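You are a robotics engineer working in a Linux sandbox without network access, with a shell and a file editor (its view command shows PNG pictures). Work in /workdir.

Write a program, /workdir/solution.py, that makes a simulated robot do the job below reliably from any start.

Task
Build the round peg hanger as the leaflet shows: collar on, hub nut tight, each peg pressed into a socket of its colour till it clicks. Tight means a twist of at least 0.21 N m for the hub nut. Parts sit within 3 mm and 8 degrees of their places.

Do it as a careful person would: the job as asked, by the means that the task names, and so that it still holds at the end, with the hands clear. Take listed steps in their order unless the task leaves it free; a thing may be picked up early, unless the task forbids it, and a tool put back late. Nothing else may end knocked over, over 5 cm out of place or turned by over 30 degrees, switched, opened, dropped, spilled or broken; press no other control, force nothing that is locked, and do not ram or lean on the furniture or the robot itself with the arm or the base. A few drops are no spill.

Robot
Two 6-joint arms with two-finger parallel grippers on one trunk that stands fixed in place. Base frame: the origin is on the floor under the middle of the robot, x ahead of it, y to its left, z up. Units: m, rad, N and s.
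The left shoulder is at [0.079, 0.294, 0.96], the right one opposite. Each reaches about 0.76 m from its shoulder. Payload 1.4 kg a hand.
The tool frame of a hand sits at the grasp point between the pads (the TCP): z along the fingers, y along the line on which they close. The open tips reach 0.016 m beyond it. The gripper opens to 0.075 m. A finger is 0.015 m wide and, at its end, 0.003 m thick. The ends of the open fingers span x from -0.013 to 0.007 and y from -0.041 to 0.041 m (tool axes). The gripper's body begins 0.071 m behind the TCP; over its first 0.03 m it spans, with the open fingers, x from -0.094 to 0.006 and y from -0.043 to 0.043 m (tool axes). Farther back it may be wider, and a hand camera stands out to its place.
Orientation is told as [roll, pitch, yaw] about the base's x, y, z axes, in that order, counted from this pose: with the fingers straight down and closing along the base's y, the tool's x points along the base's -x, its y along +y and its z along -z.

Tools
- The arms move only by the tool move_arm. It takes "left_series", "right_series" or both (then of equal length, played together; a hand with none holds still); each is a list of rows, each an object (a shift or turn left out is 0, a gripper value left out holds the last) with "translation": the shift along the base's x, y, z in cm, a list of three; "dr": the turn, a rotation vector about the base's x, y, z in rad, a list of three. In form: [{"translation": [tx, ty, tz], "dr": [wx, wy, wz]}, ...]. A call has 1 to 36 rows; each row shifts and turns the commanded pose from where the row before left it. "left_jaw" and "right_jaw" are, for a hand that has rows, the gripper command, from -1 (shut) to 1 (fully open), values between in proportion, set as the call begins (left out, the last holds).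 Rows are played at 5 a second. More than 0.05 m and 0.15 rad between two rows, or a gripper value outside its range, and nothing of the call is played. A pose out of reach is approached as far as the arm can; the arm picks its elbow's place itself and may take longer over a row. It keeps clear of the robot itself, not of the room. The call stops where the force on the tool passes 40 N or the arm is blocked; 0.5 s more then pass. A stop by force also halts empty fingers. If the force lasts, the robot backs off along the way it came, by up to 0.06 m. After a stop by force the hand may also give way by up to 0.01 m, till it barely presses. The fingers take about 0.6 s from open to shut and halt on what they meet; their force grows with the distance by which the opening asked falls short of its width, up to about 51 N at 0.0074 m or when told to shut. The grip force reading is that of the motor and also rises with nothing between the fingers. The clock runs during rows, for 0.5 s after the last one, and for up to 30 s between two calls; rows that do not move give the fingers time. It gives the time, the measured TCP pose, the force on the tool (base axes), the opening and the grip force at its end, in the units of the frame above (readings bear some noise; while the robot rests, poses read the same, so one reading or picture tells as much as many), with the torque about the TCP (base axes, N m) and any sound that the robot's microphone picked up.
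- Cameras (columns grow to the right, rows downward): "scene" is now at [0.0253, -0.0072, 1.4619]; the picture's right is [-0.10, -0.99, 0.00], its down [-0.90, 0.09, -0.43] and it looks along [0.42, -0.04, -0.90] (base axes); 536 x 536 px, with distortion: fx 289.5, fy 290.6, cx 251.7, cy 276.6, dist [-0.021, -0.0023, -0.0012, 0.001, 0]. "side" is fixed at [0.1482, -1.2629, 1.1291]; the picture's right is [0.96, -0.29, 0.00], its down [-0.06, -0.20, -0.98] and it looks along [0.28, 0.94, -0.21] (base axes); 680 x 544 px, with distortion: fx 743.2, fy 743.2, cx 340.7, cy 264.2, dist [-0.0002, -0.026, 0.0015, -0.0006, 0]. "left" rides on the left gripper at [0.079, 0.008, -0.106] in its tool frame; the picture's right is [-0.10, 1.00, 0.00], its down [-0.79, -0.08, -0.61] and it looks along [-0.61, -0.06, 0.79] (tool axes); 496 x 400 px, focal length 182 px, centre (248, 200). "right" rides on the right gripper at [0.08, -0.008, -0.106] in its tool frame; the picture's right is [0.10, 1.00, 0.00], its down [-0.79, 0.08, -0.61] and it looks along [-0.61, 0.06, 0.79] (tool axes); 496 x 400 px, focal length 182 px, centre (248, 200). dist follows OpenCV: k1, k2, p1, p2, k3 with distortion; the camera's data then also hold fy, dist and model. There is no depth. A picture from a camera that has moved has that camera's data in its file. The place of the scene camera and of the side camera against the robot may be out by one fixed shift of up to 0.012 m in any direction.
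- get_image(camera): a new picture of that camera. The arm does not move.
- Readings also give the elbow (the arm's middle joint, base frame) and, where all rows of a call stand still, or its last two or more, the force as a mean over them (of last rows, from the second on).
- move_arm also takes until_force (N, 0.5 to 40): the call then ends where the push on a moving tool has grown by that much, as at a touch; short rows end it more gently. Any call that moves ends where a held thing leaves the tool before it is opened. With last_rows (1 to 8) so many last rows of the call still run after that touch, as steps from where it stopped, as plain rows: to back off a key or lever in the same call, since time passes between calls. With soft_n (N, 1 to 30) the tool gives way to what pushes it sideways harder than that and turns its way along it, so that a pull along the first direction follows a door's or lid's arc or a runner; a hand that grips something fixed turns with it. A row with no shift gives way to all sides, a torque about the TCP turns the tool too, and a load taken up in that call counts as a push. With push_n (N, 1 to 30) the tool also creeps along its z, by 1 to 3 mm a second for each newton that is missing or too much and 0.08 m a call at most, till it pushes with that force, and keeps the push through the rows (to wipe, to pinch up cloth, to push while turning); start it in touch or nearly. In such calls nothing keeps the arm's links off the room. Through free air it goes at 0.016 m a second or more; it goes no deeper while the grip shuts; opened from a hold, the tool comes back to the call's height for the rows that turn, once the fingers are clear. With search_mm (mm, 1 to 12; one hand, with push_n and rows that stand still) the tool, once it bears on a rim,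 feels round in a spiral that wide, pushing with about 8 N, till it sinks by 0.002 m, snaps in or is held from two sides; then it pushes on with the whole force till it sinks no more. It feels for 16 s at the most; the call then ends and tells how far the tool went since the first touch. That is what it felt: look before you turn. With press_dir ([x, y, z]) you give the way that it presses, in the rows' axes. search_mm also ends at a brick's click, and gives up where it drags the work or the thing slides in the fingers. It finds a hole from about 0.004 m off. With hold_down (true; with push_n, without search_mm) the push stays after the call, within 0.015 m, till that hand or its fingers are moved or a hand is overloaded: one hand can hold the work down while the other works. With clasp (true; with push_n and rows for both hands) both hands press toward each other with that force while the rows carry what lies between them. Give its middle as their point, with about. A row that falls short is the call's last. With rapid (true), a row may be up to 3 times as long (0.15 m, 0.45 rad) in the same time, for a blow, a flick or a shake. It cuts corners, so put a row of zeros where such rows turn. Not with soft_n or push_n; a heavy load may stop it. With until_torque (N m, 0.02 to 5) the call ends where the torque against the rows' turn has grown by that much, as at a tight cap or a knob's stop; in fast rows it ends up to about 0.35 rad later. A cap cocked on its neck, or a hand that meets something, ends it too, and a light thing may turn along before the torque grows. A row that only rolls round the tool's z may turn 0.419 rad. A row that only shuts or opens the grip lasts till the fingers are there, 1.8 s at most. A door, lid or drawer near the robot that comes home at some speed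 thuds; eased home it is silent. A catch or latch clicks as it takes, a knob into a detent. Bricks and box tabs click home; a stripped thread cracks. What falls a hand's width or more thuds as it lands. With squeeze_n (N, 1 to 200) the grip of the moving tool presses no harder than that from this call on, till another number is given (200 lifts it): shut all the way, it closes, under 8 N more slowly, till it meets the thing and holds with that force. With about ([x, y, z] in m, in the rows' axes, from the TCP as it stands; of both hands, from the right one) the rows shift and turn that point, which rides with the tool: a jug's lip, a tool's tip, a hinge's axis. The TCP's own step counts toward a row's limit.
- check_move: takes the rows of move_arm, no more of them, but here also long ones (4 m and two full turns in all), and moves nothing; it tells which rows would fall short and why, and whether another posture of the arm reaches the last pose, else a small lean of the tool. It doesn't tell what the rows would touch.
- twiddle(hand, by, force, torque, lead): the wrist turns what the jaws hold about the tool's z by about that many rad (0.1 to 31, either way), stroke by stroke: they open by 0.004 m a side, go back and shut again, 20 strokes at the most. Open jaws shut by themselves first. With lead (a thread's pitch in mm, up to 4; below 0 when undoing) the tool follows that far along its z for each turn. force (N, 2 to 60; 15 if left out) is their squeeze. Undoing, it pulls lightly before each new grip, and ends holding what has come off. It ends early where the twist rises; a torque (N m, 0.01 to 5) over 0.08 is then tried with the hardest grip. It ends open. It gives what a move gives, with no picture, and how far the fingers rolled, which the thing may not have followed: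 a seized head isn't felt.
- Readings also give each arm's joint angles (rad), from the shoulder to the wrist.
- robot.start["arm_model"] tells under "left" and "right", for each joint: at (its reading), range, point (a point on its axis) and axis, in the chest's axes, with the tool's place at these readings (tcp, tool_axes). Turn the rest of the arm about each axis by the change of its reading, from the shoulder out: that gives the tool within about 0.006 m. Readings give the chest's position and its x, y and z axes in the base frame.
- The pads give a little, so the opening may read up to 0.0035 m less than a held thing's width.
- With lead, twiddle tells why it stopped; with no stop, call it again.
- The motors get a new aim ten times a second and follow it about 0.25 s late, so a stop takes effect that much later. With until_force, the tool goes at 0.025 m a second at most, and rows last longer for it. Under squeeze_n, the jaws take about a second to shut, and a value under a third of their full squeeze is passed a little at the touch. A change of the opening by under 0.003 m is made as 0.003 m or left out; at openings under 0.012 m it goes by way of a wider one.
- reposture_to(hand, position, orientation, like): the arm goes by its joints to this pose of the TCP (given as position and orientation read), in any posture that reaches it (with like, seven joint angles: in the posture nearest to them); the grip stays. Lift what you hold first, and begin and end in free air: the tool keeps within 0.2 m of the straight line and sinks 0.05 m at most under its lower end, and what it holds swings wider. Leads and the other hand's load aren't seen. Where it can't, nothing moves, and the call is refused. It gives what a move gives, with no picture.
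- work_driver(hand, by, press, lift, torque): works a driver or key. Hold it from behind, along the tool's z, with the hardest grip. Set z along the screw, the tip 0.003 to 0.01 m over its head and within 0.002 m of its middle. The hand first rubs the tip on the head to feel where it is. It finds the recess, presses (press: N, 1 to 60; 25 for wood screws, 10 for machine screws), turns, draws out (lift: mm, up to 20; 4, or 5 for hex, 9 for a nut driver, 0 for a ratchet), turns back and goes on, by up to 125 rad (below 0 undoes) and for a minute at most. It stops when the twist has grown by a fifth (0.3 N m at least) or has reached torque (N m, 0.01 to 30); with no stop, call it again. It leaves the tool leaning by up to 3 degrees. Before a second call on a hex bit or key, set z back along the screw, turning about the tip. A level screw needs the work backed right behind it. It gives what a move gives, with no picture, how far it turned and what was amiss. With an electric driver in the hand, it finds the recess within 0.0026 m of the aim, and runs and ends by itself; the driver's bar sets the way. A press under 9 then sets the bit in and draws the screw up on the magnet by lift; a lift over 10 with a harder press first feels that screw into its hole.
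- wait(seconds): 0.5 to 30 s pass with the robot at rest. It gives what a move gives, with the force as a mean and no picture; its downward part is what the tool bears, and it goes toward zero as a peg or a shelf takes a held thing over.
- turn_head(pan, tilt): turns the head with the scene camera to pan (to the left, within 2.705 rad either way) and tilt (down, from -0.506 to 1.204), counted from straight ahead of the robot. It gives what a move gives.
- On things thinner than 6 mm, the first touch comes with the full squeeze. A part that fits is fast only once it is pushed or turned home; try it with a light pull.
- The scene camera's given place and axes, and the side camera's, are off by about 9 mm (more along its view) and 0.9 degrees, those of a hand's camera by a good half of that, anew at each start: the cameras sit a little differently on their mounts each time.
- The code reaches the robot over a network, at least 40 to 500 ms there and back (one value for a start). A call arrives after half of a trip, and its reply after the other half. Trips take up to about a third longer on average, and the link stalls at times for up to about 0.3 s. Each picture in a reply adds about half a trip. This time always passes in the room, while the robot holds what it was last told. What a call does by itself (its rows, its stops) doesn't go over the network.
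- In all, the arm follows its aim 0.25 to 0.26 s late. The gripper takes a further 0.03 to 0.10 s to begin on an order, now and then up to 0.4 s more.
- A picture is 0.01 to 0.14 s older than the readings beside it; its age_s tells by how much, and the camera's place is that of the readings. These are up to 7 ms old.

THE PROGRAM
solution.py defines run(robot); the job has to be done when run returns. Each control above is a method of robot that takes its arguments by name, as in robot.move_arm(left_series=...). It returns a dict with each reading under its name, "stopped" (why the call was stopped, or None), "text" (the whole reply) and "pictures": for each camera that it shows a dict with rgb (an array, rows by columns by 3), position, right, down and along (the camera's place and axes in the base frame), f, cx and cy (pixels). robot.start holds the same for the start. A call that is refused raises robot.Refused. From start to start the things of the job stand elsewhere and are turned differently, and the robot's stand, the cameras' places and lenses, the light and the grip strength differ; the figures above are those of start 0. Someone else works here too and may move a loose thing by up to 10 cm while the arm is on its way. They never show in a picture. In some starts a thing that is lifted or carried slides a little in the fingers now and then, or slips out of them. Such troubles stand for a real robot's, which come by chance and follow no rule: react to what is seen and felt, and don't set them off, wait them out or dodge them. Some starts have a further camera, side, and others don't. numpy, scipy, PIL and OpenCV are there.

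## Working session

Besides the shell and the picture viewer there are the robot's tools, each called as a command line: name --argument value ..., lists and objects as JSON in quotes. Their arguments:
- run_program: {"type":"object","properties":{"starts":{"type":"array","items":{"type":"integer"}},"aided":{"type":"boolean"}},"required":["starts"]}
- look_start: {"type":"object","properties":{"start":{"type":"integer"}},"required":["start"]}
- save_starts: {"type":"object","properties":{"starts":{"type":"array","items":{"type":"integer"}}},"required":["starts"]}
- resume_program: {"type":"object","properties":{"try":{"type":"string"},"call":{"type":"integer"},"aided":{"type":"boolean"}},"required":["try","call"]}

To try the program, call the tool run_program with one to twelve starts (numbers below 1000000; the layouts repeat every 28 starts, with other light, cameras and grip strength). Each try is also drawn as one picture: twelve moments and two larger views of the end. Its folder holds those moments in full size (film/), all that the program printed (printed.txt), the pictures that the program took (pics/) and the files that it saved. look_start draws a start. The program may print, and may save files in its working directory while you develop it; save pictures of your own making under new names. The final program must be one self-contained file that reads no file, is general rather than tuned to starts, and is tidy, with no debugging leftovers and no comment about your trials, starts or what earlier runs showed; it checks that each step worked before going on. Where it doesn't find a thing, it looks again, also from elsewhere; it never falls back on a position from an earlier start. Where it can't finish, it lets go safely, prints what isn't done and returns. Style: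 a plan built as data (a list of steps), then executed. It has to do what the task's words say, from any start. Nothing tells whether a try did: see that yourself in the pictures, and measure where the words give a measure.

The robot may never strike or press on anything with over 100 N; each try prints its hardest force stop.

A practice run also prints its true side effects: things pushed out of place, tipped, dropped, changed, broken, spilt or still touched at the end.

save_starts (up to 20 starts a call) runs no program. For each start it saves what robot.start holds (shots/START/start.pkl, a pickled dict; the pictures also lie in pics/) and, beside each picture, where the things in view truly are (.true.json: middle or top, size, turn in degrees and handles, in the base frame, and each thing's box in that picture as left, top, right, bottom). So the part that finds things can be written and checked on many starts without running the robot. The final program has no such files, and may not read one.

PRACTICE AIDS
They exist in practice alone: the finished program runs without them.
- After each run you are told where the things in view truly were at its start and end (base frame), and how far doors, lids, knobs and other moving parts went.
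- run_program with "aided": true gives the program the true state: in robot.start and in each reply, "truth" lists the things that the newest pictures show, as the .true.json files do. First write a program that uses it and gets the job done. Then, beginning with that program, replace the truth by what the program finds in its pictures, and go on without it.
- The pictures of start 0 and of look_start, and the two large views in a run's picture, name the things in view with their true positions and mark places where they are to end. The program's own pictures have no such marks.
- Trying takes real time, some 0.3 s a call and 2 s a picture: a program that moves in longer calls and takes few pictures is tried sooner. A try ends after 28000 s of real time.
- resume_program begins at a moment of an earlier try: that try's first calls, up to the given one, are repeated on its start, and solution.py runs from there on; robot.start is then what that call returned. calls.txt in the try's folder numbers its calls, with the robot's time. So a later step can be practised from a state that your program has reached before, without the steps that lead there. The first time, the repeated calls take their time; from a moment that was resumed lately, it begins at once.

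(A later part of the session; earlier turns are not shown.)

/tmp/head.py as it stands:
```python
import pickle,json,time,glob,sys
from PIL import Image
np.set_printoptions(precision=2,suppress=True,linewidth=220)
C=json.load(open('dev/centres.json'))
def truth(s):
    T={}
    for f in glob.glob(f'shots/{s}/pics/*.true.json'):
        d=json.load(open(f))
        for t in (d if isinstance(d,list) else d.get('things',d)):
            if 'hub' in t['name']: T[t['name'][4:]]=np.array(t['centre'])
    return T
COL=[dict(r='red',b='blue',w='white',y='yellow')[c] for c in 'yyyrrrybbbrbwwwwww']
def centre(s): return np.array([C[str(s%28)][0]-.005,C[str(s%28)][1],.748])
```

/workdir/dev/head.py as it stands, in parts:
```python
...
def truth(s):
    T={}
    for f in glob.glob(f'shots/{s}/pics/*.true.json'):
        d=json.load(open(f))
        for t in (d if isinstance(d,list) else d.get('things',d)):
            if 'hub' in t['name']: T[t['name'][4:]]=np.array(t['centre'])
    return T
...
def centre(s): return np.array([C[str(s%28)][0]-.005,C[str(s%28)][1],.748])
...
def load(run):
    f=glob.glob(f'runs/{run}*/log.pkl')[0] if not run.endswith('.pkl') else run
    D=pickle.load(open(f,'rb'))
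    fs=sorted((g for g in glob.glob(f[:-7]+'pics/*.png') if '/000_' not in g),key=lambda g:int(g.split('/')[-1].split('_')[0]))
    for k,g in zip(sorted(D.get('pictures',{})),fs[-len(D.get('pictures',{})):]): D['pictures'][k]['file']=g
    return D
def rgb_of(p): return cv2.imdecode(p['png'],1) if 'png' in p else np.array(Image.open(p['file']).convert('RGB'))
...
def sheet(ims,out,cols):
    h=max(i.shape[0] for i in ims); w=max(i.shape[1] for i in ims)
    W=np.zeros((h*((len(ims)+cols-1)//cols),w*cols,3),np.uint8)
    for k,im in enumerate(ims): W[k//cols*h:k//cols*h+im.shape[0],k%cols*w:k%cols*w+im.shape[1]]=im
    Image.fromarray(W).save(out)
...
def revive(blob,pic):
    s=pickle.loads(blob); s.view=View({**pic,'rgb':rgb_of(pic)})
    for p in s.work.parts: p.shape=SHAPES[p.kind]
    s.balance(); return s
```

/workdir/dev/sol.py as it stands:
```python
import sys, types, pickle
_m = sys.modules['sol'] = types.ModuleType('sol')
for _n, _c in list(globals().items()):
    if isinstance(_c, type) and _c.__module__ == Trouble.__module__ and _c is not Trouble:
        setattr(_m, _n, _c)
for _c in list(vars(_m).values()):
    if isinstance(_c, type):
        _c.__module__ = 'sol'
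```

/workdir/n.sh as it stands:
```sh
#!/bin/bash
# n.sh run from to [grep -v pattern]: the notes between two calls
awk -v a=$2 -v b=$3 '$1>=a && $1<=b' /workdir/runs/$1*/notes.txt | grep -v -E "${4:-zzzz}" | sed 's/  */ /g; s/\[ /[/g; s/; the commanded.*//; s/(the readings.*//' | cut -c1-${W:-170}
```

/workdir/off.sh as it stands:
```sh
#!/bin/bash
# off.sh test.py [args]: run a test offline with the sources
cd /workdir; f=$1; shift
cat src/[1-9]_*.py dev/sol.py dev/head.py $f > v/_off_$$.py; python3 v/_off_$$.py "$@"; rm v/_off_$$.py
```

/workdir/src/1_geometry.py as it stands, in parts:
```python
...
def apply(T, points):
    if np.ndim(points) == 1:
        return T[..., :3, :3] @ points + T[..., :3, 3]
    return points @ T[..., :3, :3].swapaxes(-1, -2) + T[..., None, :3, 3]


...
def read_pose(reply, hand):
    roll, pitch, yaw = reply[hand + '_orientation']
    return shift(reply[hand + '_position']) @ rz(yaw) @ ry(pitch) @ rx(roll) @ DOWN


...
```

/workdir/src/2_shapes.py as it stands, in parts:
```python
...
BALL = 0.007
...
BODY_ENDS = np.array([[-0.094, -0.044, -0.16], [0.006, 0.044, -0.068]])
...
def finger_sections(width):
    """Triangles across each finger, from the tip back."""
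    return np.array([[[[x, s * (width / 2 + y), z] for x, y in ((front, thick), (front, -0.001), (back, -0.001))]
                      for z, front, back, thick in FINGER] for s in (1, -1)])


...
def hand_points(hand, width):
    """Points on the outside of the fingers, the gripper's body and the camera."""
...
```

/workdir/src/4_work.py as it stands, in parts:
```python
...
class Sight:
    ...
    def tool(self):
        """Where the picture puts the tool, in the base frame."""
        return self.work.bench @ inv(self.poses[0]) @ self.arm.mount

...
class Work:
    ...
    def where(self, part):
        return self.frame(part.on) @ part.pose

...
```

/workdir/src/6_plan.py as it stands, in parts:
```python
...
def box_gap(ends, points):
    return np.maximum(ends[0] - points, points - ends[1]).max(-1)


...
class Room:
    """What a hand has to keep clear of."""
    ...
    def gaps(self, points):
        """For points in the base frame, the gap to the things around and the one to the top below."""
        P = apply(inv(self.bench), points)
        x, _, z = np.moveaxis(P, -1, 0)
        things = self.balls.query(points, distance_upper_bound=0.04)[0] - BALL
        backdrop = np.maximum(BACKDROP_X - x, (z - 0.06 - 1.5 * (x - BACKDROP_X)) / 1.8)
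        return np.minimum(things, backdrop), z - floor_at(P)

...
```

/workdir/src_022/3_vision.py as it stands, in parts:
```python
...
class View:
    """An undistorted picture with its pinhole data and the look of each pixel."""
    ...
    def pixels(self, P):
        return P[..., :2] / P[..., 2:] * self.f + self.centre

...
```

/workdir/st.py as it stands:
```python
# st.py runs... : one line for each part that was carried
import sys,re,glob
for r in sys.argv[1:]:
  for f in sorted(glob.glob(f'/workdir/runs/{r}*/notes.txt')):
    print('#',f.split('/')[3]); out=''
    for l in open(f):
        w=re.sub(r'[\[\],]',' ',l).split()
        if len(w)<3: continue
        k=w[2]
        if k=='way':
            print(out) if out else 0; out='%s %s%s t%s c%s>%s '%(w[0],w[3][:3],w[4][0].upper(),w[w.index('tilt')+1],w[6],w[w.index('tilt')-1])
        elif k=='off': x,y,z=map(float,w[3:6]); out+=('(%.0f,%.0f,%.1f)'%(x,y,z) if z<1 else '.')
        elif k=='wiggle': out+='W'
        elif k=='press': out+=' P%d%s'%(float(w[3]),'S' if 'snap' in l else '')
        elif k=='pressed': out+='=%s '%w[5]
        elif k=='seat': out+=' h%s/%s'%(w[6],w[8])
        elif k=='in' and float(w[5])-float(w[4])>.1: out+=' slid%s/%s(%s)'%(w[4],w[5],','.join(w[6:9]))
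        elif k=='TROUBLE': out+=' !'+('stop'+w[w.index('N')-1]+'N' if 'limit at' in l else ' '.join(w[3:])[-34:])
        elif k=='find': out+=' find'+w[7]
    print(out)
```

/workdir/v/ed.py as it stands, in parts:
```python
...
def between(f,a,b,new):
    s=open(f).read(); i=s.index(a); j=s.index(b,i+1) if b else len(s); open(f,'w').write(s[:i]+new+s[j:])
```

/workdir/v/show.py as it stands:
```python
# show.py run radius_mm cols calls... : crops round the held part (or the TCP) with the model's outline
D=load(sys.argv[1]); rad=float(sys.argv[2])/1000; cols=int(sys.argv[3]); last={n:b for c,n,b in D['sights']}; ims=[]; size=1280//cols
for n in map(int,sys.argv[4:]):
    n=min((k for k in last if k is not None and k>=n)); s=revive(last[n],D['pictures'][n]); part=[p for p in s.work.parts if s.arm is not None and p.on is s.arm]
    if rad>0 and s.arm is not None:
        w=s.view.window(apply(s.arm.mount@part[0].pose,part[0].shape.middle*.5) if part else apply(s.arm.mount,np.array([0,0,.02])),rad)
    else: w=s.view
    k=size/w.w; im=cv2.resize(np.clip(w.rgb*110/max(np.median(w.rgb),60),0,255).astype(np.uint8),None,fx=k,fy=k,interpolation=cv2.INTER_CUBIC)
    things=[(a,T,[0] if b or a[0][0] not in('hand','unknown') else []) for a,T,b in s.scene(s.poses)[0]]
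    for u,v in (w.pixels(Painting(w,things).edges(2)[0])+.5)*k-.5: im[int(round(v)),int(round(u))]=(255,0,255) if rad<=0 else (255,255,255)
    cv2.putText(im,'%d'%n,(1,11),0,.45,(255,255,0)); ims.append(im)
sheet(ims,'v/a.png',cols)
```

```bash
cd /workdir && cat > v/e1.py <<'E'
def note(*a): pass
D=load(sys.argv[1])
for n in map(int,sys.argv[2:]):
    print(n)
    for t in D['truth'].get(n,[]):
        c=np.array(t['centre'])
        if abs(c[1]-centre(int(sys.argv[1].split('start')[1]))[1])<.17: print('   ',t['name'],t['centre'],t.get('yaw'),t.get('tilt'))
E
./off.sh v/e1.py 025_start210 494 496 498; ./off.sh v/show.py 025_start210 0 3 486 488 492 497 
```

```text
494
    hub collar [0.341, -0.05, 0.768] -133.0 0
    hub nut [0.341, -0.049, 0.784] -83.0 0
    hanger peg [0.342, -0.177, 0.789] -90.0 0
    hanger peg [0.341, 0.079, 0.789] -90.0 1
    hanger peg [0.213, -0.05, 0.789] -90.0 0
    hanger peg [0.47, -0.049, 0.789] -91.0 1
    large hanger peg [0.282, -0.014, 0.797] -90.0 2
    large hanger peg [0.4, -0.015, 0.797] -91.0 0
496
    hub collar [0.335, -0.05, 0.785] -133.0 7
    hub nut [0.337, -0.05, 0.801] -83.0 7
    hanger peg [0.338, -0.178, 0.805] -90.0 7
    hanger peg [0.337, 0.079, 0.806] -90.0 7
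    hanger peg [0.211, -0.05, 0.821] -90.0 7
    hanger peg [0.465, -0.049, 0.79] -91.0 8
    large hanger peg [0.279, -0.01, 0.822] -80.0 10
    large hanger peg [0.397, -0.015, 0.806] -91.0 7
498
    hub collar [0.323, -0.048, 0.768] -133.0 0
    hub nut [0.323, -0.048, 0.784] -83.0 0
    hanger peg [0.324, -0.176, 0.789] -90.0 0
    hanger peg [0.323, 0.08, 0.789] -90.0 1
    hanger peg [0.195, -0.049, 0.789] -90.0 0
    hanger peg [0.451, -0.047, 0.789] -91.0 0
    large hanger peg [0.262, -0.011, 0.799] -82.0 5
    large hanger peg [0.381, -0.014, 0.797] -91.0 1
```

View /workdir/v/a.png

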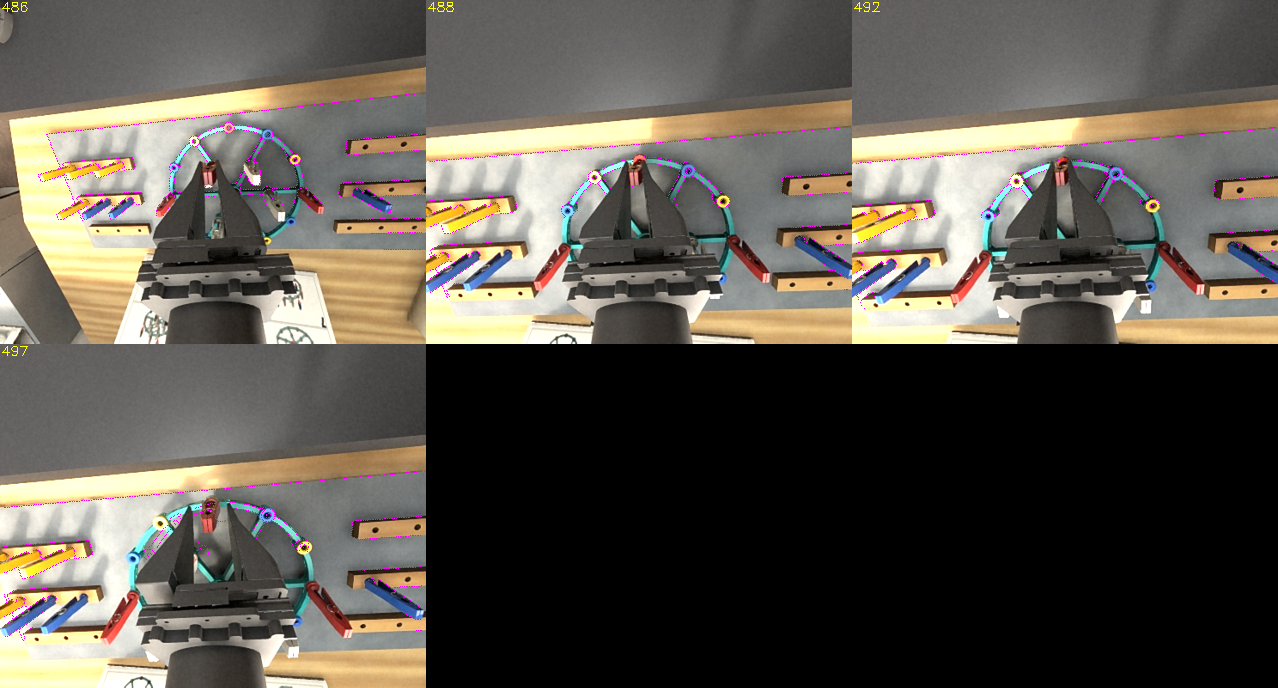

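```bash
cd /workdir && cat > v/e2.py <<'E'
def note(*a): pass
D=load('025_start210')
last={n:b for c,n,b in D['sights']}
s=revive(last[492],D['pictures'][492]); arm=s.arm; W=s.work
M=[m for m in D['moves'] if 490<=m['call']<=497]
for m in M: print(m['call'],m['who'],'width',m['width'],m['force'])
p=[p for p in W.parts if p.seat==16][0]
for m in M:
    T=arm.tool(m['q'])
    P=apply(inv(T)@W.where(p),np.array([[0,0,.075],[0,0,.055],[0,0,.04]]))
    room=Room(W,[p for p in W.parts if p.on is arm][0]); H=hand_points(arm.hand,m['width']); g=room.gaps(apply(T,H))[0]
    print(m['call'],(P*1000).round(0).tolist(),'gap',g.min()*1000,H[g.argmin()]*1000, 'body',(box_gap(BODY_ENDS, apply(inv(T), room.tops)).min() - BALL / 2)*1000)
ims=[]
for n in (486,488,492,497):
    im=rgb_of(D['pictures'][n])[130:330,130:360]; ims.append(cv2.resize(im,None,fx=2.7,fy=2.7,interpolation=cv2.INTER_CUBIC))
sheet(ims,'v/a.png',2)
E
./off.sh v/e2.py
```

```text
491 touch_down width 0.0129 [-4.1, 4.4, 4.4]
494 press width 0.0129 [6.1, -4.9, 1.9]
495 let_go width 0.0336 [0.1, -1.4, 2.9]
496 glide width 0.0344 [-1.0, 2.2, -4.6]
491 [[-55.0, 34.0, -45.0], [-64.0, 34.0, -27.0], [-71.0, 33.0, -14.0]] gap 20.174378630757882 [-60.67 -33.   -68.  ] body 20.176140609033723
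494 [[-54.0, 34.0, -53.0], [-62.0, 34.0, -35.0], [-69.0, 34.0, -21.0]] gap 12.829162815539256 [-60.67 -33.   -68.  ] body 15.68702519897425
495 [[-53.0, 34.0, -52.0], [-62.0, 34.0, -34.0], [-68.0, 34.0, -21.0]] gap 8.823750751393417 [-54.33 -23.8  -60.  ] body 16.501821107284268
496 [[-63.0, 34.0, -29.0], [-72.0, 34.0, -11.0], [-79.0, 34.0, 2.0]] gap 26.115559879220125 [-48.  -16.2 -47. ] body 20.77267310466319
```

View /workdir/v/a.png

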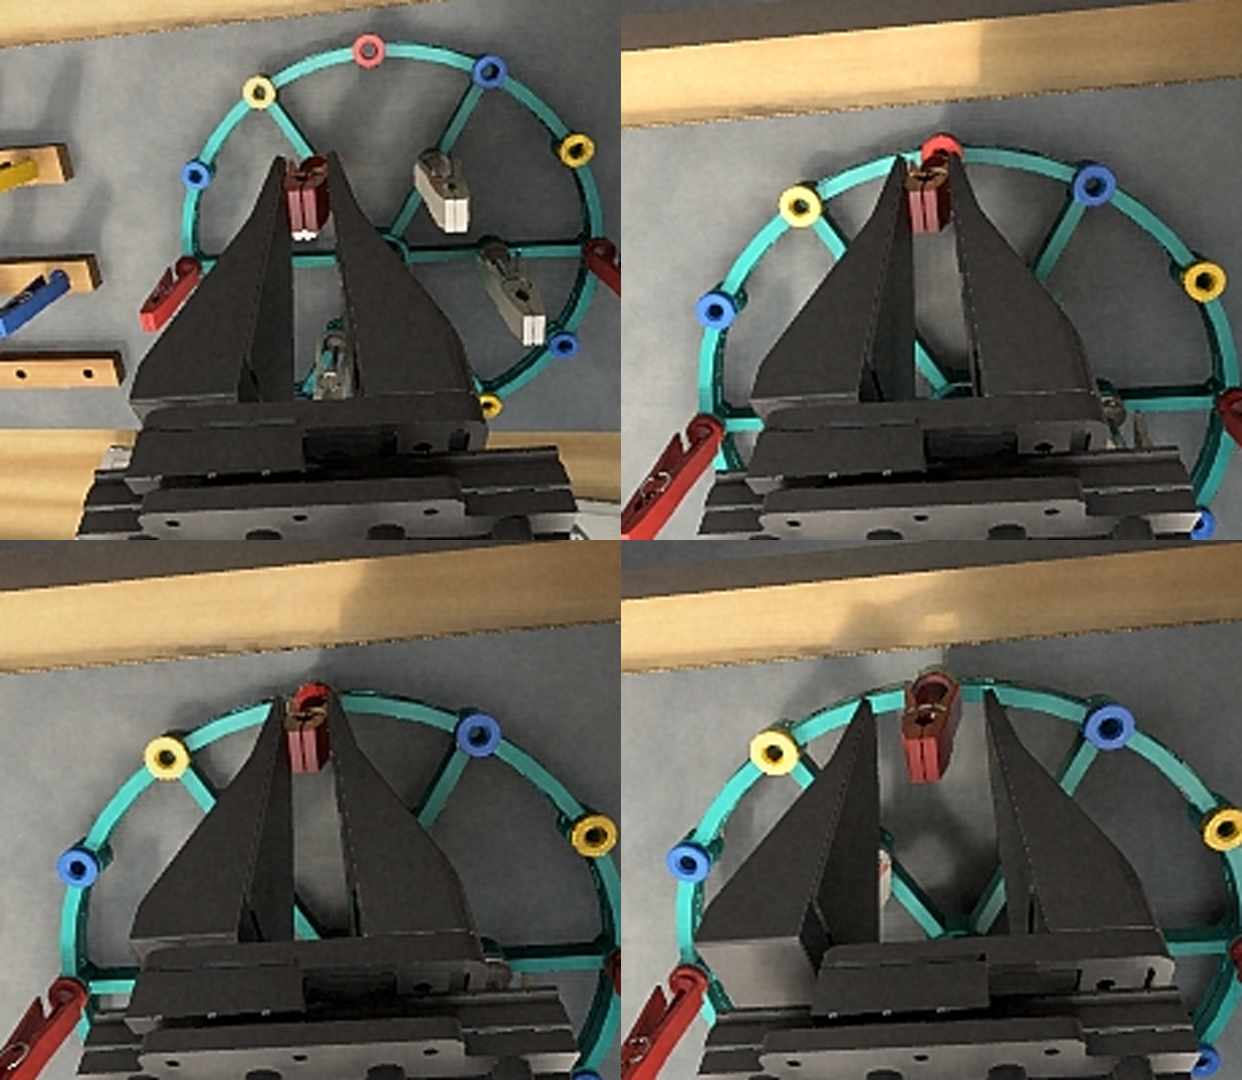

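```bash
cd /workdir && cat > v/e3.py <<'E'
def note(*a): pass
ims=[]
for s in range(28):
    S=pickle.load(open(f'shots/{s}/start.pkl','rb'))
    if 'side' not in S['pictures']: continue
    for cam in ('side',):
        v=View(S['pictures'][cam])
        for hand in ('right',):
            T=read_pose(S,hand); c=apply(inv(v.told)@T,np.array([-.03,0,-.04]))
            u,w=v.pixels(c[None])[0].astype(int); r=int(v.f*.085/c[2])
            if u-r<0 or w-r<0: continue
            im=np.array(S['pictures'][cam]['rgb'])[w-r:w+r,u-r:u+r]
            print(s,r,(inv(T)@v.told)[:3,3])
            im=np.clip(255*(im/255.)**.6,0,255).astype(np.uint8)
            ims.append((r,cv2.resize(im,(420,420),interpolation=cv2.INTER_CUBIC)))
ims.sort(key=lambda e:-e[0])
sheet([i for r,i in ims[:6]],'v/a.png',3)
E
./off.sh v/e3.py; ls runs/025_start210*/film | head -20
```

```text
0 75 [ 0.12 -0.82 -0.16]
1 71 [ 0.38 -0.77 -0.22]
2 45 [-0.62  1.01 -0.15]
3 54 [ 0.3   1.1  -0.31]
5 53 [ 0.19  1.1  -0.18]
6 52 [ 0.16  1.16 -0.17]
7 89 [-0.56 -0.3  -0.23]
8 109 [ 0.19 -0.47 -0.18]
10 50 [ 0.32  1.13 -0.11]
11 59 [ 0.3   1.1  -0.17]
12 59 [ 0.25  1.1  -0.08]
13 48 [ 0.68 -1.06 -0.37]
14 72 [ 0.69 -0.2  -0.28]
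15 71 [ 0.71 -0.37 -0.43]
16 78 [-0.66 -0.21 -0.22]
17 102 [ 0.37 -0.31 -0.17]
18 54 [ 0.1   1.18 -0.15]
19 48 [ 0.12  1.21 -0.08]
20 69 [ 0.75 -0.48 -0.23]
21 71 [ 0.34 -0.79 -0.2 ]
22 74 [ 0.31 -0.78 -0.16]
24 73 [ 0.47 -0.69 -0.19]
25 81 [ 0.09 -0.77 -0.18]
26 51 [ 0.37  1.24 -0.13]
27 73 [ 0.42 -0.72 -0.21]
00_0s.png
01_40s.png
02_83s.png
03_128s.png
04_188s.png
05_255s.png
06_322s.png
07_453s.png
08_622s.png
09_769s.png
10_903s.png
11_1003s.png
```

View /workdir/v/a.png

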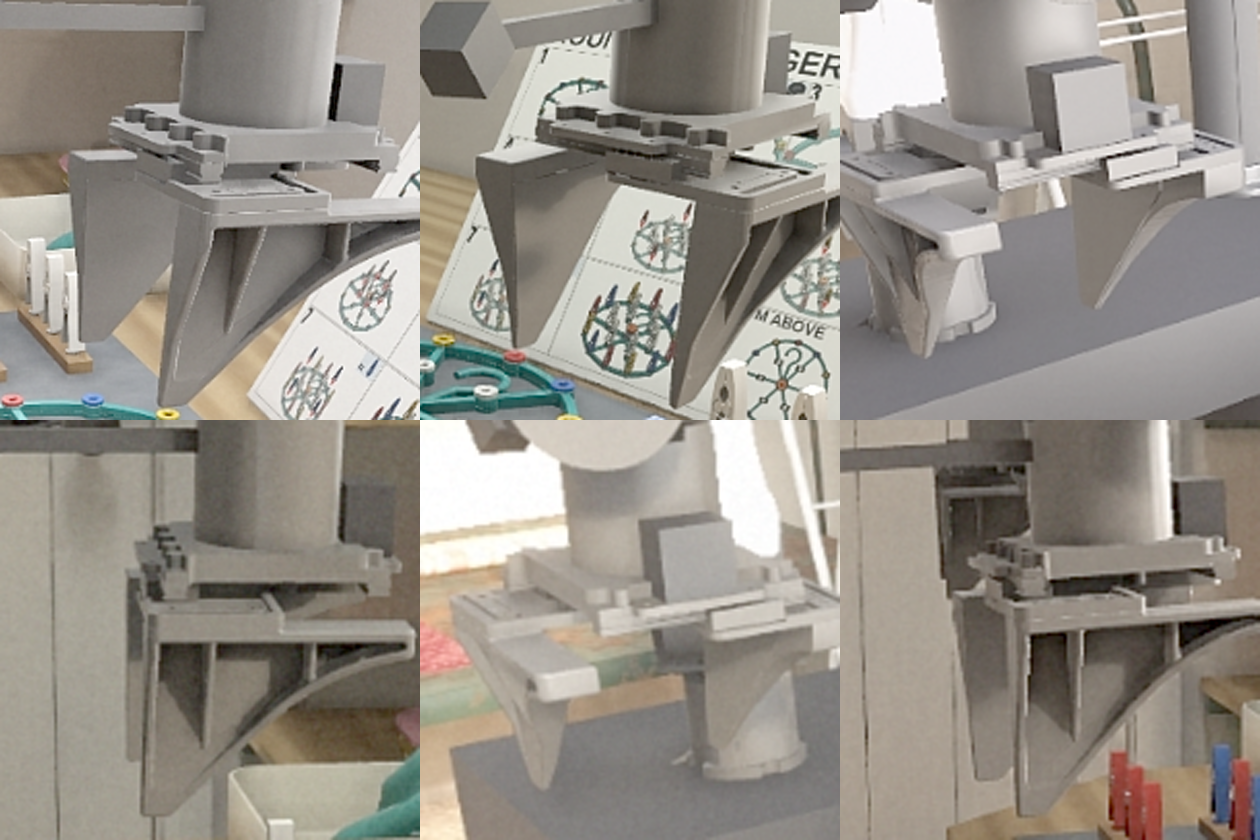

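```bash
cd /workdir && cat > v/e4.py <<'E'
# e4.py runs: moments at which the wheel's true pose jumps
def note(*a): pass
for r in sys.argv[1:]:
  for d in sorted(glob.glob(f'runs/{r}*/log.pkl')):
    D=load(d); last=None; print('#',d.split('/')[1]); who={m['call']:m['who'] for m in D['moves']}
    steps=[(int(l.split()[0]),l.split('==')[1]) for l in D['lines'] if '==' in l]
    for n in sorted(D.get('truth',{})):
        t=[t for t in D['truth'][n] if 'collar' in t['name']]
        st=[s for k,s in steps if k<n]
        if not t or not st or 'collar' in st[-1]: continue
        c=np.r_[np.array(t[0]['centre'])*1000,t[0]['yaw'],t[0]['tilt']]
        if last is not None and (norm((c-last)[:2])>5 or abs(c[2]-last[2])>2.5 or abs(c[3]-last[3])>4): print(n,st[-1],who.get(n),c,(c-last).round())
        last=c
E
./off.sh v/e4.py 025 022
```

```text
# 025_start168
42  hub nut on glide [ 540. -100.  768.   28.    0.] [  81. -170.   12.  -80.    0.]
# 025_start172
43  hub nut on glide [ 537.    1.  768. -109.    0.] [ 109. -167.   12.  -19.    0.]
73  hub nut on press [ 529.   -2.  768. -108.    0.] [-5. -2.  0.  1.  0.]
88  hub nut tight grip [ 527.   -3.  771. -107.    0.] [-2. -1.  3.  0.  0.]
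89  hub nut tight press [ 527.   -3.  768. -108.    0.] [ 0.  0. -3. -1.  0.]
# 025_start175
44  hub nut on glide [389.  -1. 768. -79.   0.] [ 111. -169.   12.   11.    0.]
70  hub nut on grip [ 362.  -70.  775. -104.    3.] [-27. -69.   7. -25.   3.]
72  hub nut on let_go [ 362.  -70.  768. -103.    0.] [ 1. -1. -6.  1. -3.]
133  hub nut on press [ 351.  -70.  768. -103.    0.] [-8. -1.  0.  0.  0.]
# 025_start191
54  hub nut on glide [538. -99. 768. -45.   0.] [  -6. -178.   12.   20.    0.]
# 025_start205
39  hub nut on glide [490.   0. 768.  62.   0.] [ -84. -171.   12.  219.    0.]
115  hub nut tight grip [485.   1. 773.  63.   0.] [1. 1. 5. 0. 0.]
116  hub nut tight press [482.   2. 768.  62.   0.] [-3.  1. -5. -1.  0.]
# 025_start210
43  hub nut on glide [ 340.  -50.  768. -134.    0.] [ 125. -175.   12. -229.    0.]
496  red peg 4 glide [ 335.  -50.  785. -133.    7.] [-5.  0. 17.  1.  7.]
498  yellow peg 1 glide [ 323.  -48.  768. -133.    0.] [-12.   2. -17.   0.  -7.]
# 025_start216
42  hub nut on glide [489.  51. 768. -90.   0.] [ 111. -167.   12.    0.    0.]
# 025_start221
45  hub nut on glide [ 389. -150.  768.   50.    0.] [ 111. -168.   12.  140.    0.]
# 025_start385
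43  hub nut on glide [ 339. -150.  768. -130.    0.] [ 111. -168.   12.  -40.    0.]
# 025_start413
42  hub nut on glide [ 340. -150.  768.   50.    0.] [ 112. -168.   12.  140.    0.]
# 022_start140
43  hub nut on glide [ 536. -101.  768.   78.    0.] [  77. -171.   12.  -30.    0.]
# 022_start142
49  hub nut on glide [489.   0. 768.  39.   0.] [ 119. -222.   12.  -30.    0.]
172  hub nut tight press [479.  -5. 768. -97.   0.] [   0.    0.   -1. -131.    0.]
# 022_start144
39  hub nut on glide [ 539.    1.  768. -120.    0.] [ 111. -167.   12.  -30.    0.]
202  hub nut tight press [544.   8. 768. 104.   1.] [  1.  -1.  -1. 234.  -1.]
# 022_start147
53  hub nut on glide [390.   1. 768. 178.   0.] [ 112. -167.   12.  268.    0.]
# 022_start149
43  hub nut on glide [490.   2. 768.  71.   0.] [ -84. -169.   12.  228.    0.]
181  hub nut tight let_go [480.  -5. 771.  69.   0.] [-1. -1.  3.  0.  0.]
182  hub nut tight let_go [480.  -5. 768.  69.   0.] [ 0.  0. -3.  0.  0.]
204  hub nut tight press [478.  -6. 768.  64.   0.] [ 0.  0. -1. -5.  0.]
# 022_start154
42  hub nut on glide [ 340.  -51.  768. -144.    0.] [ 125. -176.   12. -239.    0.]
# 022_start160
46  hub nut on glide [490.  52. 768.  91.   0.] [ 112. -166.   12.  181.    0.]
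151  hub nut tight let_go [493.  50. 771.  90.   0.] [1. 0. 3. 0. 0.]
152  hub nut tight let_go [493.  50. 768.  90.   0.] [ 0.  0. -3.  0.  0.]
# 022_start161
40  hub nut on glide [ 340. -150.  768.   46.    0.] [ 112. -168.   12.  136.    0.]
# 022_start165
44  hub nut on glide [ 389. -150.  768.  -75.    0.] [ 111. -168.   12.   15.    0.]
661  hub nut on press [ 371. -131.  768.  -75.    0.] [-1. -9.  0.  1.  0.]
665  hub nut on glide [ 370. -140.  768.  -75.    0.] [-1. -5.  0.  0.  0.]
703  hub nut on press [ 368. -148.  768.  -75.    0.] [-2. -8.  0.  0.  0.]
705  hub nut on press [ 367. -154.  768.  -76.    0.] [-1. -6.  0. -1.  0.]
867  hub nut on press [ 351. -144.  768.  -76.    0.] [-5.  8.  0.  0.  0.]
949  hub nut on press [ 347. -138.  768.  -76.    0.] [-3.  5.  0.  0.  0.]
1079  hub nut on glide [ 337. -139.  768.  -77.    0.] [-4. -4.  0. -1.  0.]
1133  hub nut on glide [ 341. -129.  768.  -77.    0.] [2. 6. 0. 0. 0.]
1135  hub nut on glide [ 342. -124.  768.  -77.    0.] [1. 5. 0. 0. 0.]
1145  hub nut on glide [ 347. -111.  768.  -77.    0.] [3. 8. 0. 0. 0.]
1151  hub nut on glide [ 348. -103.  768.  -78.    0.] [ 1.  7.  0. -1.  0.]
1155  hub nut on glide [350. -96. 768. -77.   0.] [2. 7. 0. 1. 0.]
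1157  hub nut on glide [348. -91. 768. -77.   0.] [-2.  5.  0.  0.  0.]
# 022_start166
45  hub nut on glide [490. -50. 768.  30.   0.] [ 112. -168.   12.  120.    0.]
```

```bash
cd /workdir && python3 st.py 025_start175 | head -12; ./n.sh 025_start175 44 135 "nudge|in hand"; ./off.sh v/e1.py 025_start175 66 67 68 69 70 71 72 | grep -v "peg"; tail -5 runs/025_start175*/printed.txt
```

```text
# 025_start175
 find0.81 find0.85
16 colR t10 c1.4>0 ...(-0,-1,-6.9) P3(-0,-0,-31.8)=-0.3  h-0.8/0.55 find0.58 find0.47
47 nutL t120 c64.5>None  !keeps the left hand from its place
57 nutR t140 c70.2>None  !the fingers missed the nut part find0.64 find0.67
80 nutR t60 c2.8>1  !nut part is no longer where it was h-7.4/0.00 find0.15 find0.65 find0.62
95 nutR t60 c5.9>1 ..(-0,-0,-0.5)W(-0,-0,-0.5)W(0,0,-1.0).(0,0,-1.0)W(1,-0,-2.1)W(2,-0,-8.4) P3(2,0,-8.2)=0.3  h-1.0/0.80
257 whiR t20 c0.3>19 ..(2,1,-0.2)(2,0,-0.1).(-0,0,-1.6) P14S h1.2/0.64
286 whiL t20 c0.3>14 ..(-0,0,-1.0) P14S h1.6/0.54
311 whiL t20 c0.0>15 ..(1,-1,-0.6) P14S h2.4/0.52
335 whiR t5 c0.4>18 ...(0,-0,-1.4) P14S h0.8/0.62
363 whiR t15 c0.0>16 ...(-0,0,-1.2) P14S h0.8/0.74
 45 74 look 0 [504 138] [561 177] jump [0.9 -0.1 -0.3] wheel [0. -0.7 3.9]
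 45 74 find nut [-132. -4.] fit 0.58 [-127.4 1.7 14.1] axis [44.6 25.8 -85.7]
 47 81 look 0 [240 865] [243 1043] jump [-1.9 0.6 -0.1] wheel [-0.7 -0.8 1.1]
 47 81 find nut [-132. -4.] fit 0.47 [-124.5 1.8 6.8] axis [42.8 24.7 -87. ] two
 47 81 way nut left cost 64.5 [-127.9 -0.2 13.7] to bench None tilt 120 hold [-6.1 0. 7.5]
 50 96 look 0 [521 212] [666 297] jump [1.2 2.7 0.1] wheel [-0.7 -0.6 0.1]
 50 96 again fit 0.34 [-2. -0.2 0. ]
 52 99 look 0 [329 275] [405 399] jump [0.5 0.3 0.5] wheel [-0.7 -1.3 3.5]
 52 99 again fit 0.40 [1.5 -1.5 0. ]
 54 101 TROUBLE something keeps the left hand from its place
 57 106 way nut right cost 70.2 [-128.4 -2. 13.7] to bench None tilt 140 hold [-6.4 0. 3.3]
 60 119 look 0 [439 396] [503 514] jump [1.6 0.5 -2.2] wheel [-0.5 -0.6 1.1]
 60 119 again fit 0.50 [0.3 3. 0. ]
 62 122 look 0 [133 388] [196 531] jump [1. -0.9 0.1] wheel [-0.4 0.7 8.3]
 62 122 again fit 0.44 [-0.3 -1. 0. ]
 70 130 grip width 17.3
 70 130 TROUBLE the fingers missed the nut part
 75 139 head [502 19] [666 371] wheel [1.8 -1.2 -14.5]
 76 139 head [496 212] [637 411] wheel [-27.4 -70.7 -635.8]
 78 143 look 0 [411 209] [454 255] jump [-3.8 1.4 4.3] wheel [-27.5 -70.4 -637.6]
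 78 143 find nut [132. -396.] fit 0.64 [135.6 -396.2 6. ] axis [-0. -100. 0.]
 80 149 look 0 [618 173] [678 213] jump [1.7 2.6 -1.7] wheel [-27.5 -70.3 -636.4]
 80 149 find nut [132. -396.] fit 0.67 [136.8 -396.2 4.5] axis [-2.4 -100. 0.5] two
 80 149 way nut right cost 2.8 [137. -388.2 4.5] to wheel 1 tilt 60 hold [-6.1 0. 14.5]
 82 154 look 0 [478 0] [561 0] jump [-0.6 0.3 1.3] wheel [-27.5 -70.3 -636.4]
 82 154 again fit 0.33 [1.3 -0.2 0. ]
 82 154 TROUBLE the nut part is no longer where it was
 87 166 look 0 [161 641] [164 826] jump [0.9 1. -3.8] wheel [-27.7 -70.4 -635.3]
 87 166 seat nut 1 high -7.4 fit 0.00
 89 168 look 0 [161 816] [174 1083] jump [-0.1 0.1 -1.6] wheel [-27.6 -70.1 -635.2]
 89 168 find nut [-168. -120.] fit 0.15 [-147.4 -124.6 12.5] axis [37.6 65.1 66. ]
 91 176 head [500 206] [634 415] wheel [-27.2 -70.7 -635.1]
 93 179 look 0 [408 198] [452 251] jump [-1.5 -3.5 0.8] wheel [-27.7 -70.4 -635.8]
 93 179 find nut [132. -396.] fit 0.65 [135.6 -395.8 6. ] axis [-2.5 -100. -0.4]
 95 185 look 0 [598 200] [657 234] jump [1.9 3. -1.8] wheel [-27.6 -70.3 -635.6]
 95 185 find nut [132. -396.] fit 0.62 [136.5 -395.7 4.6] axis [-0.2 -100. -2.5] two
 95 185 way nut right cost 5.9 [136.6 -387.8 4.8] to wheel 1 tilt 60 hold [-6.1 0. 14.5]
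 97 190 look 0 [532 0] [634 0] jump [0.5 -0.5 0.8] wheel [-27.6 -70.3 -635.6]
 97 190 again fit 0.34 [5. 7.5 0. ]
 99 193 look 0 [327 0] [432 0] jump [-1.5 -1.3 0.8] wheel [-27.6 -70.3 -635.6]
 99 193 again fit 0.78 [-4.8 -7.2 0. ]
109 201 look 0 [269 0] [397 0] jump [0.6 1.5 -0. ] wheel [-27.6 -70.3 -635.6]
109 201 again fit 0.51 [0.3 0.8 0. ]
109 201 grip width 26.9 [-3.4 1.4 2.8 16.2 -81.2 -21. ]
112 209 look 0 [342 509] [374 638] jump [3.8 -8.8 -2.7] wheel [-27.6 -70.3 -634.6]
114 212 look 0 [277 673] [315 972] jump [0.6 -1.2 0.7] wheel [-27.9 -70.2 -634.2]
116 213 look 0 [235 651] [268 948] jump [0.5 -0.3 -0.3] wheel [-27.8 -70.2 -633.9]
116 213 off [5.1 5.8 5.8] lean [-0.5 -0.6]
118 214 look 0 [220 637] [248 938] jump [-0.4 0.5 -0.2] wheel [-27.9 -70. -634. ]
118 214 off [0.9 1.4 4.5] lean [-0.6 0.9]
120 216 look 0 [221 630] [255 913] jump [0.4 0. 0.7] wheel [-27.8 -70.2 -634.1]
120 216 off [-0.3 -0.2 -0.5] lean [-0.2 1.5]
120 216 wiggle
122 221 look 0 [219 628] [255 918] jump [-0.2 0.2 -0.2] wheel [-28.2 -70.2 -634.2]
122 221 off [-0.3 -0.1 -0.5] lean [-0.4 0.1]
122 221 wiggle
124 226 look 0 [219 653] [255 920] jump [-0.6 0.9 0. ] wheel [-29.9 -69.1 -633.5]
124 226 off [0.4 0.5 -1. ] lean [-0.1 -0.1]
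126 227 look 0 [284 672] [324 971] jump [0.1 -0.9 -0.5] wheel [-29.9 -69. -633.8]
128 229 look 0 [244 644] [276 958] jump [-0.3 0.6 0.4] wheel [-29.9 -69. -633.8]
128 229 off [1.3 1.6 4.8] lean [-0.1 -0.1]
130 231 look 0 [220 643] [253 932] jump [0.1 0.1 0. ] wheel [-30. -69. -634.1]
130 231 off [0.4 0.1 -1. ] lean [0.3 0.7]
130 231 wiggle
132 236 look 0 [215 635] [257 915] jump [0.6 -0.5 0. ] wheel [-31.3 -68.6 -632.9]
132 236 off [1.1 -0.1 -2.1] lean [-0.2 -0. ]
132 236 wiggle
134 240 look 0 [228 608] [270 874] jump [-0.7 0.6 -0.3] wheel [-38.4 -69.7 -628.2]
134 240 off [1.8 -0. -8.4] lean [1. 0.6]
135 243 press 3.0 [0.9, 0.5, 2.7]
66
    hub collar [0.389, -0.001, 0.768] -79.0 0
67
    hub collar [0.389, -0.001, 0.768] -79.0 0
68
    hub collar [0.389, -0.001, 0.768] -79.0 0
69
    hub collar [0.389, -0.001, 0.768] -79.0 0
70
    hub collar [0.362, -0.07, 0.775] -104.0 3
71
    hub collar [0.361, -0.069, 0.774] -104.0 3
72
    hub collar [0.362, -0.07, 0.768] -103.0 0
The hanger is built.
calls 730 sim s 1040.2 real s 1983
```

```bash
cd /workdir && cp -r src src_025
cat > v/x.py <<'E'
exec(open('v/ed.py').read())
between('src/2_shapes.py','# Sections of a finger','HAND_BODY =','''# Sections of a finger: z, front x, back x, and the thickness at the front and at the back.
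FINGER = np.array([[15.5, 5.5, 3.5, 0.2, 0.2], [12, 7, -3.7, 1.4, 1], [2, 7, -12.8, 3.4, 2], [-12, 7, -22.2, 5.6, 3.5], [-26, 7, -30.1, 11.1, 7],
                   [-40, 7, -41, 17.1, 14], [-52, 7, -56, 22, 23], [-58, 7, -85, 23, 23]]) / 1000
''')
E
cat v/ed.py; grep -n "finger_sections\|FINGER\|BODY_ENDS" src/*.py; cat v/p1_.py v/p2_.py v/c13.py
```

```text
def sub(f,a,b,n=1):
    s=open(f).read(); assert s.count(a)>=1,(f,a); open(f,'w').write(s.replace(a,b) if n==0 else s.replace(a,b,n))
def between(f,a,b,new):
    s=open(f).read(); i=s.index(a); j=s.index(b,i+1) if b else len(s); open(f,'w').write(s[:i]+new+s[j:])
src/2_shapes.py:134:FINGER = np.array([[15.5, 5.5, 3.5, 0.2], [12, 7, -3.7, 1.4], [2, 7, -12.8, 3.4], [-12, 7, -22.2, 5.6],
src/2_shapes.py:138:BODY_ENDS = np.array([[-0.094, -0.044, -0.16], [0.006, 0.044, -0.068]])
src/2_shapes.py:145:def finger_sections(width):
src/2_shapes.py:148:                      for z, front, back, thick in FINGER] for s in (1, -1)])
src/2_shapes.py:152:    return [('hand', np.vstack(cuts[i:i + 2])) for cuts in finger_sections(width) for i in range(len(cuts) - 1)]
src/2_shapes.py:157:    cuts = finger_sections(width)
src/6_plan.py:69:        things = np.minimum(things.min(1), box_gap(BODY_ENDS, apply(inv(T[ok]), self.tops)).min(1) - BALL / 2)
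class R: pass
AX={3:(48,-88),14:(48,-88),21:(48,180),20:(28,-88),25:(28,-88),7:(90,-90),9:(90,178)}
def setup(L):
    r=R(); r.start=pickle.load(open(f'shots/{L}/start.pkl','rb')); job=Job(r); w=job.work; w.bench=shift(centre(L)); tr=truth(L)
    for p in w.parts:
        t,a=np.radians(AX.get(L,(0,0)) if p.kind=='nut' else (0,0))
        p.put('bench',shift(tr[p.kind]-centre(L))@rz(a)@ry(t)@shift(-p.shape.middle)); p.doubts=int(p.shape.leans(p.pose))
    w.parts+=[Part(c,'bench',h) for c,h in zip(COL,RACK_HOLES)]
    return job
def note(*a): pass
def sim(job,kind):
    out=''
    for _ in range(3):
        try: way=job.choose(kind)
        except Trouble as t: return out+kind[0].upper()+'XXX '
        job.active=way.arm; way.part.put(*way.place); way.part.doubts=0; t=np.degrees(np.arctan2(-way.hold[2,0],-way.hold[2,2]))
        out+='%s%s%.0f%s:%.0f%s'%(kind[0],way.arm.hand[0].upper(),-t,'f' if abs(way.hold[0,1])>.5 else '',way.cost,' ' if way.place.seat is not None else '>')
        if way.place.seat is not None: return out
    return out+'LOOP '
for L in range(28):
    t=time.time(); job=setup(L); out=sim(job,'collar')+sim(job,'nut')
    print(L,centre(L)[:2],out,round(time.time()-t,1),flush=True)
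class R: pass
AX={3:(48,-88),14:(48,-88),21:(48,180),20:(28,-88),25:(28,-88),7:(90,-90),9:(90,178)}
def setup(L):
    r=R(); r.start=pickle.load(open(f'shots/{L}/start.pkl','rb')); job=Job(r); w=job.work; w.bench=shift(centre(L)); tr=truth(L)
    for p in w.parts:
        t,a=np.radians(AX.get(L,(0,0)) if p.kind=='nut' else (0,0))
        p.put('bench',shift(tr[p.kind]-centre(L))@rz(a)@ry(t)@shift(-p.shape.middle))
    w.parts+=[Part(c,'bench',h) for c,h in zip(COL,RACK_HOLES)]
    return job
def note(*a): pass
def sim(job,kind):
    out=''
    for _ in range(3):
        try: way=job.choose(kind)
        except Trouble as t: return out+kind[0].upper()+'XXX '
        job.active=way.arm; way.part.put(*way.place); t=np.degrees(np.arctan2(-way.hold[2,0],-way.hold[2,2]))
        out+='%s%s%.0f%s:%.0f%s'%(kind[0],way.arm.hand[0].upper(),-t,'f' if abs(way.hold[0,1])>.5 else '',way.cost,' ' if way.place.seat is not None else '>')
        if way.place.seat is not None: return out
    return out+'LOOP '
seen=set()
for L in range(28):
    key=tuple(np.round(centre(L)[:2],2))
    if key in seen: continue
    seen.add(key); job=setup(L)
    for p,i in zip(job.work.parts[:2],(0,1)): p.put('wheel',SEATS[i][1],True,i); p.done=True
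    out=''
    for k in 'white '*6+'red '*4+'yellow '*4+'blue '*4,:
        for kind in k.split():
            out+=sim(job,kind)
            for p in job.work.parts: p.done=p.seat is not None
    print(L,key[0],key[1],' '.join(w for w in out.split() if int(w.split(':')[-1] if 'XXX' not in w and 'LOOP' not in w else 99)>1 or '>' in w),flush=True)
def note(*a): pass
for run in ('024_start273','024_start301','024_start329','024_start357','023_start217','023_start245'):
    D=load(run); ln=[l for l in D['lines'] if 'way nut' in l or 'no hand' in l][0]; call=int(ln.split()[0])
    S=[(c,pickle.loads(b)) for c,n,b in D['sights'] if call<c<call+12]
    if 'way' in ln:
        s=[s for c,s in S if s.arm is not None][1]
    else: continue
    for p in s.work.parts: p.shape=SHAPES[p.kind]
    nut=s.work.parts[1]; room=Room(s.work,nut); W=s.work.where(nut); arm=s.arm; sh=nut.shape
    def show(T,tag):
        h=hand_points('right',sh.opening); th,fl=room.gaps(apply(T,h)); P=apply(inv(T),room.tops); g=box_gap(BODY_ENDS,P)
        print('  ',tag,'z',T[:3,2],'top',P[g.argmin()]*1000,'box %.1f things %.1f floor %.1f body %.1f'%(g.min()*1000,th.min()*1000,fl.min()*1000,1000*body_gap(arm,apply(forward('right',arm.motors(T)[0]),h)).min()))
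    print(run,'bend',np.degrees(arm.bend[3:]))
    for tl in (70,-70):
        T=W@hold_at(sh.grip_z,0,np.radians(tl),sh.pads[0])
        if T[2,2]<0: show(T,'chosen')
    spin,tilt,pad=grid(circle(72),np.radians(np.arange(-100,101,2.5)),[0,1]).T
    T=W@rz(spin)@hold_at(sh.grip_z,0,tilt,sh.pads[pad.astype(int)]); c=room.cost(arm,T,sh.opening)
    for k in np.argsort(c)[:2]: show(T[k],'fine %.1f pad %d tilt %.0f'%(c[k],pad[k],np.degrees(tilt[k])))
    holds,aw=holds_of(sh); T=(W@sh.spins[:,None]@holds).reshape(-1,4,4); c=room.cost(arm,T,sh.opening); show(T[c.argmin()],'grid %.1f'%c.min())
```

```bash
cd /workdir && ./off.sh v/p2_.py > v/p2_old.txt & cd /workdir && ./off.sh v/p1_.py > v/p1_old.txt; wait; cat > v/x.py <<'E'
exec(open('v/ed.py').read())
between('src/2_shapes.py','# Sections of a finger','HAND_BODY =','''# Sections of a finger: z, front x, back x, and the thickness at the front and at the back.
FINGER = np.array([[15.5, 5.5, 3.5, 0.2, 0], [12, 7, -3.7, 1.4, 0], [2, 7, -12.8, 3.4, 1], [-12, 7, -22.2, 5.6, 3],
                   [-26, 7, -30.1, 11.1, 7], [-40, 7, -41, 17.1, 14], [-54, 7, -55, 22.8, 23], [-60, 7, -85, 23, 23]]) / 1000
''')
between('src/2_shapes.py','def finger_sections','    body = ','''def finger_sections(width):
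    """The four corners of each section of each finger, from the tip back. The last corner is hidden from the camera."""
    return np.array([[[[x, s * (width / 2 + y), z] for x, y in ((front, thick), (front, -0.001), (back, -0.001), (back, heel))]
                      for z, front, back, thick, heel in FINGER] for s in (1, -1)])


def finger_solids(width):
    return [('hand', np.vstack(cuts[i:i + 2, :3])) for cuts in finger_sections(width) for i in range(len(cuts) - 1)]


def hand_points(hand, width):
    """Points on the outside of the fingers, the gripper's body and the camera."""
    cuts = finger_sections(width)
    cuts = np.concatenate([cuts, (cuts[:, 1:] + cuts[:, :-1]) / 2], 1).reshape(-1, 4, 3)
    fingers = np.vstack([cuts[:, 1], cuts[:, 2]] + [np.linspace(a, d, int(norm(a - d) / 0.012) + 2) for a, _, _, d in cuts])
''')
E
python3 v/x.py; ./off.sh v/e2.py | tail -4; ./off.sh v/p2_.py > v/p2_new.txt & cd /workdir && ./off.sh v/p1_.py > v/p1_new.txt; wait; paste -d'\n' v/p2_old.txt v/p2_new.txt; diff <(cut -d']' -f2 v/p1_old.txt | sed 's/ [0-9.]*$//' | cat -n) <(cut -d']' -f2 v/p1_new.txt | sed 's/ [0-9.]*$//' | cat -n)
```

```text
491 [[-55.0, 34.0, -45.0], [-64.0, 34.0, -27.0], [-71.0, 33.0, -14.0]] gap 6.877164245433568 [-55.   -29.45 -54.  ] body 20.176140609033723
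494 [[-54.0, 34.0, -53.0], [-62.0, 34.0, -35.0], [-69.0, 34.0, -21.0]] gap 0.014566703951392548 [-55.   -29.45 -54.  ] body 15.68702519897425
495 [[-53.0, 34.0, -52.0], [-62.0, 34.0, -34.0], [-68.0, 34.0, -21.0]] gap 0.5541568585466878 [-48.  -35.3 -47. ] body 16.501821107284268
496 [[-63.0, 34.0, -29.0], [-72.0, 34.0, -11.0], [-79.0, 34.0, 2.0]] gap 21.137667254848406 [-48.  -35.7 -47. ] body 20.77267310466319
0 0.54 -0.1 yR-45:4 bR-35:3 bL-40:2
0 0.54 -0.1 yR-45:4 bR-35:3 bL-40:2
1 0.39 -0.1 
1 0.39 -0.1 
2 0.49 0.0 yL-65f:3
2 0.49 0.0 yL-65f:3
3 0.39 0.0 
3 0.39 0.0 
4 0.54 0.0 rL-55:6 yR-70:10>yL-45:5 bR-45:5
4 0.54 0.0 rL-55:6 yR-70:10>yL-45:5 bR-45:5
5 0.39 -0.15 
5 0.39 -0.15 
8 0.39 -0.05 
8 0.39 -0.05 
12 0.44 -0.1 
12 0.44 -0.1 
13 0.44 -0.15 
13 0.44 -0.15 
14 0.34 -0.05 rL30:3 bL15f:2
14 0.34 -0.05 rL25:4 yR-0:2 bL10f:2
15 0.49 -0.1 yR-40:2
15 0.49 -0.1 yR-40:2
19 0.44 0.0 
19 0.44 0.0 
20 0.49 0.05 yL-40:5 bL-45:3
20 0.49 0.05 yL-40:5 bL-45:3
21 0.34 -0.15 rR5:2 bR15f:2
21 0.34 -0.15 rR5:2 bR15f:2
26 0.49 -0.05 rR-70:2 yR-45:3
26 0.49 -0.05 rR-70:2 yR-45:3
1c1
<      1	 cR-25:2 nR-35:1 
---
>      1	 cR-25:2 nR-55:1 
4c4
<      4	 cL-35:2 nR-20:3>nL-0:1 
---
>      4	 cL-25:2 nR-20:3>nL-0:1 
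16,17c16,17
<     16	 cR15:2 nR-0:0 
<     17	 cR-5:2 nR-0:0 
---
>     16	 cR-10:2 nR-0:0 
>     17	 cR20:2 nR-0:0 
21,23c21,23
<     21	 cL10:2 nR-0:3>nR-25:1 
<     22	 cR25:2 nR70:12>nR-60:1 
<     23	 cL5:2 nR-0:1 
---
>     21	 cL5:2 nR-0:3>nR-25:1 
>     22	 cR25:2 nR70:31>nR-60:1 
>     23	 cL5:2 nR10:1 
28c28
<     28	 cR10:2 nR-10:1 
---
>     28	 cR10:2 nR15:1 
```

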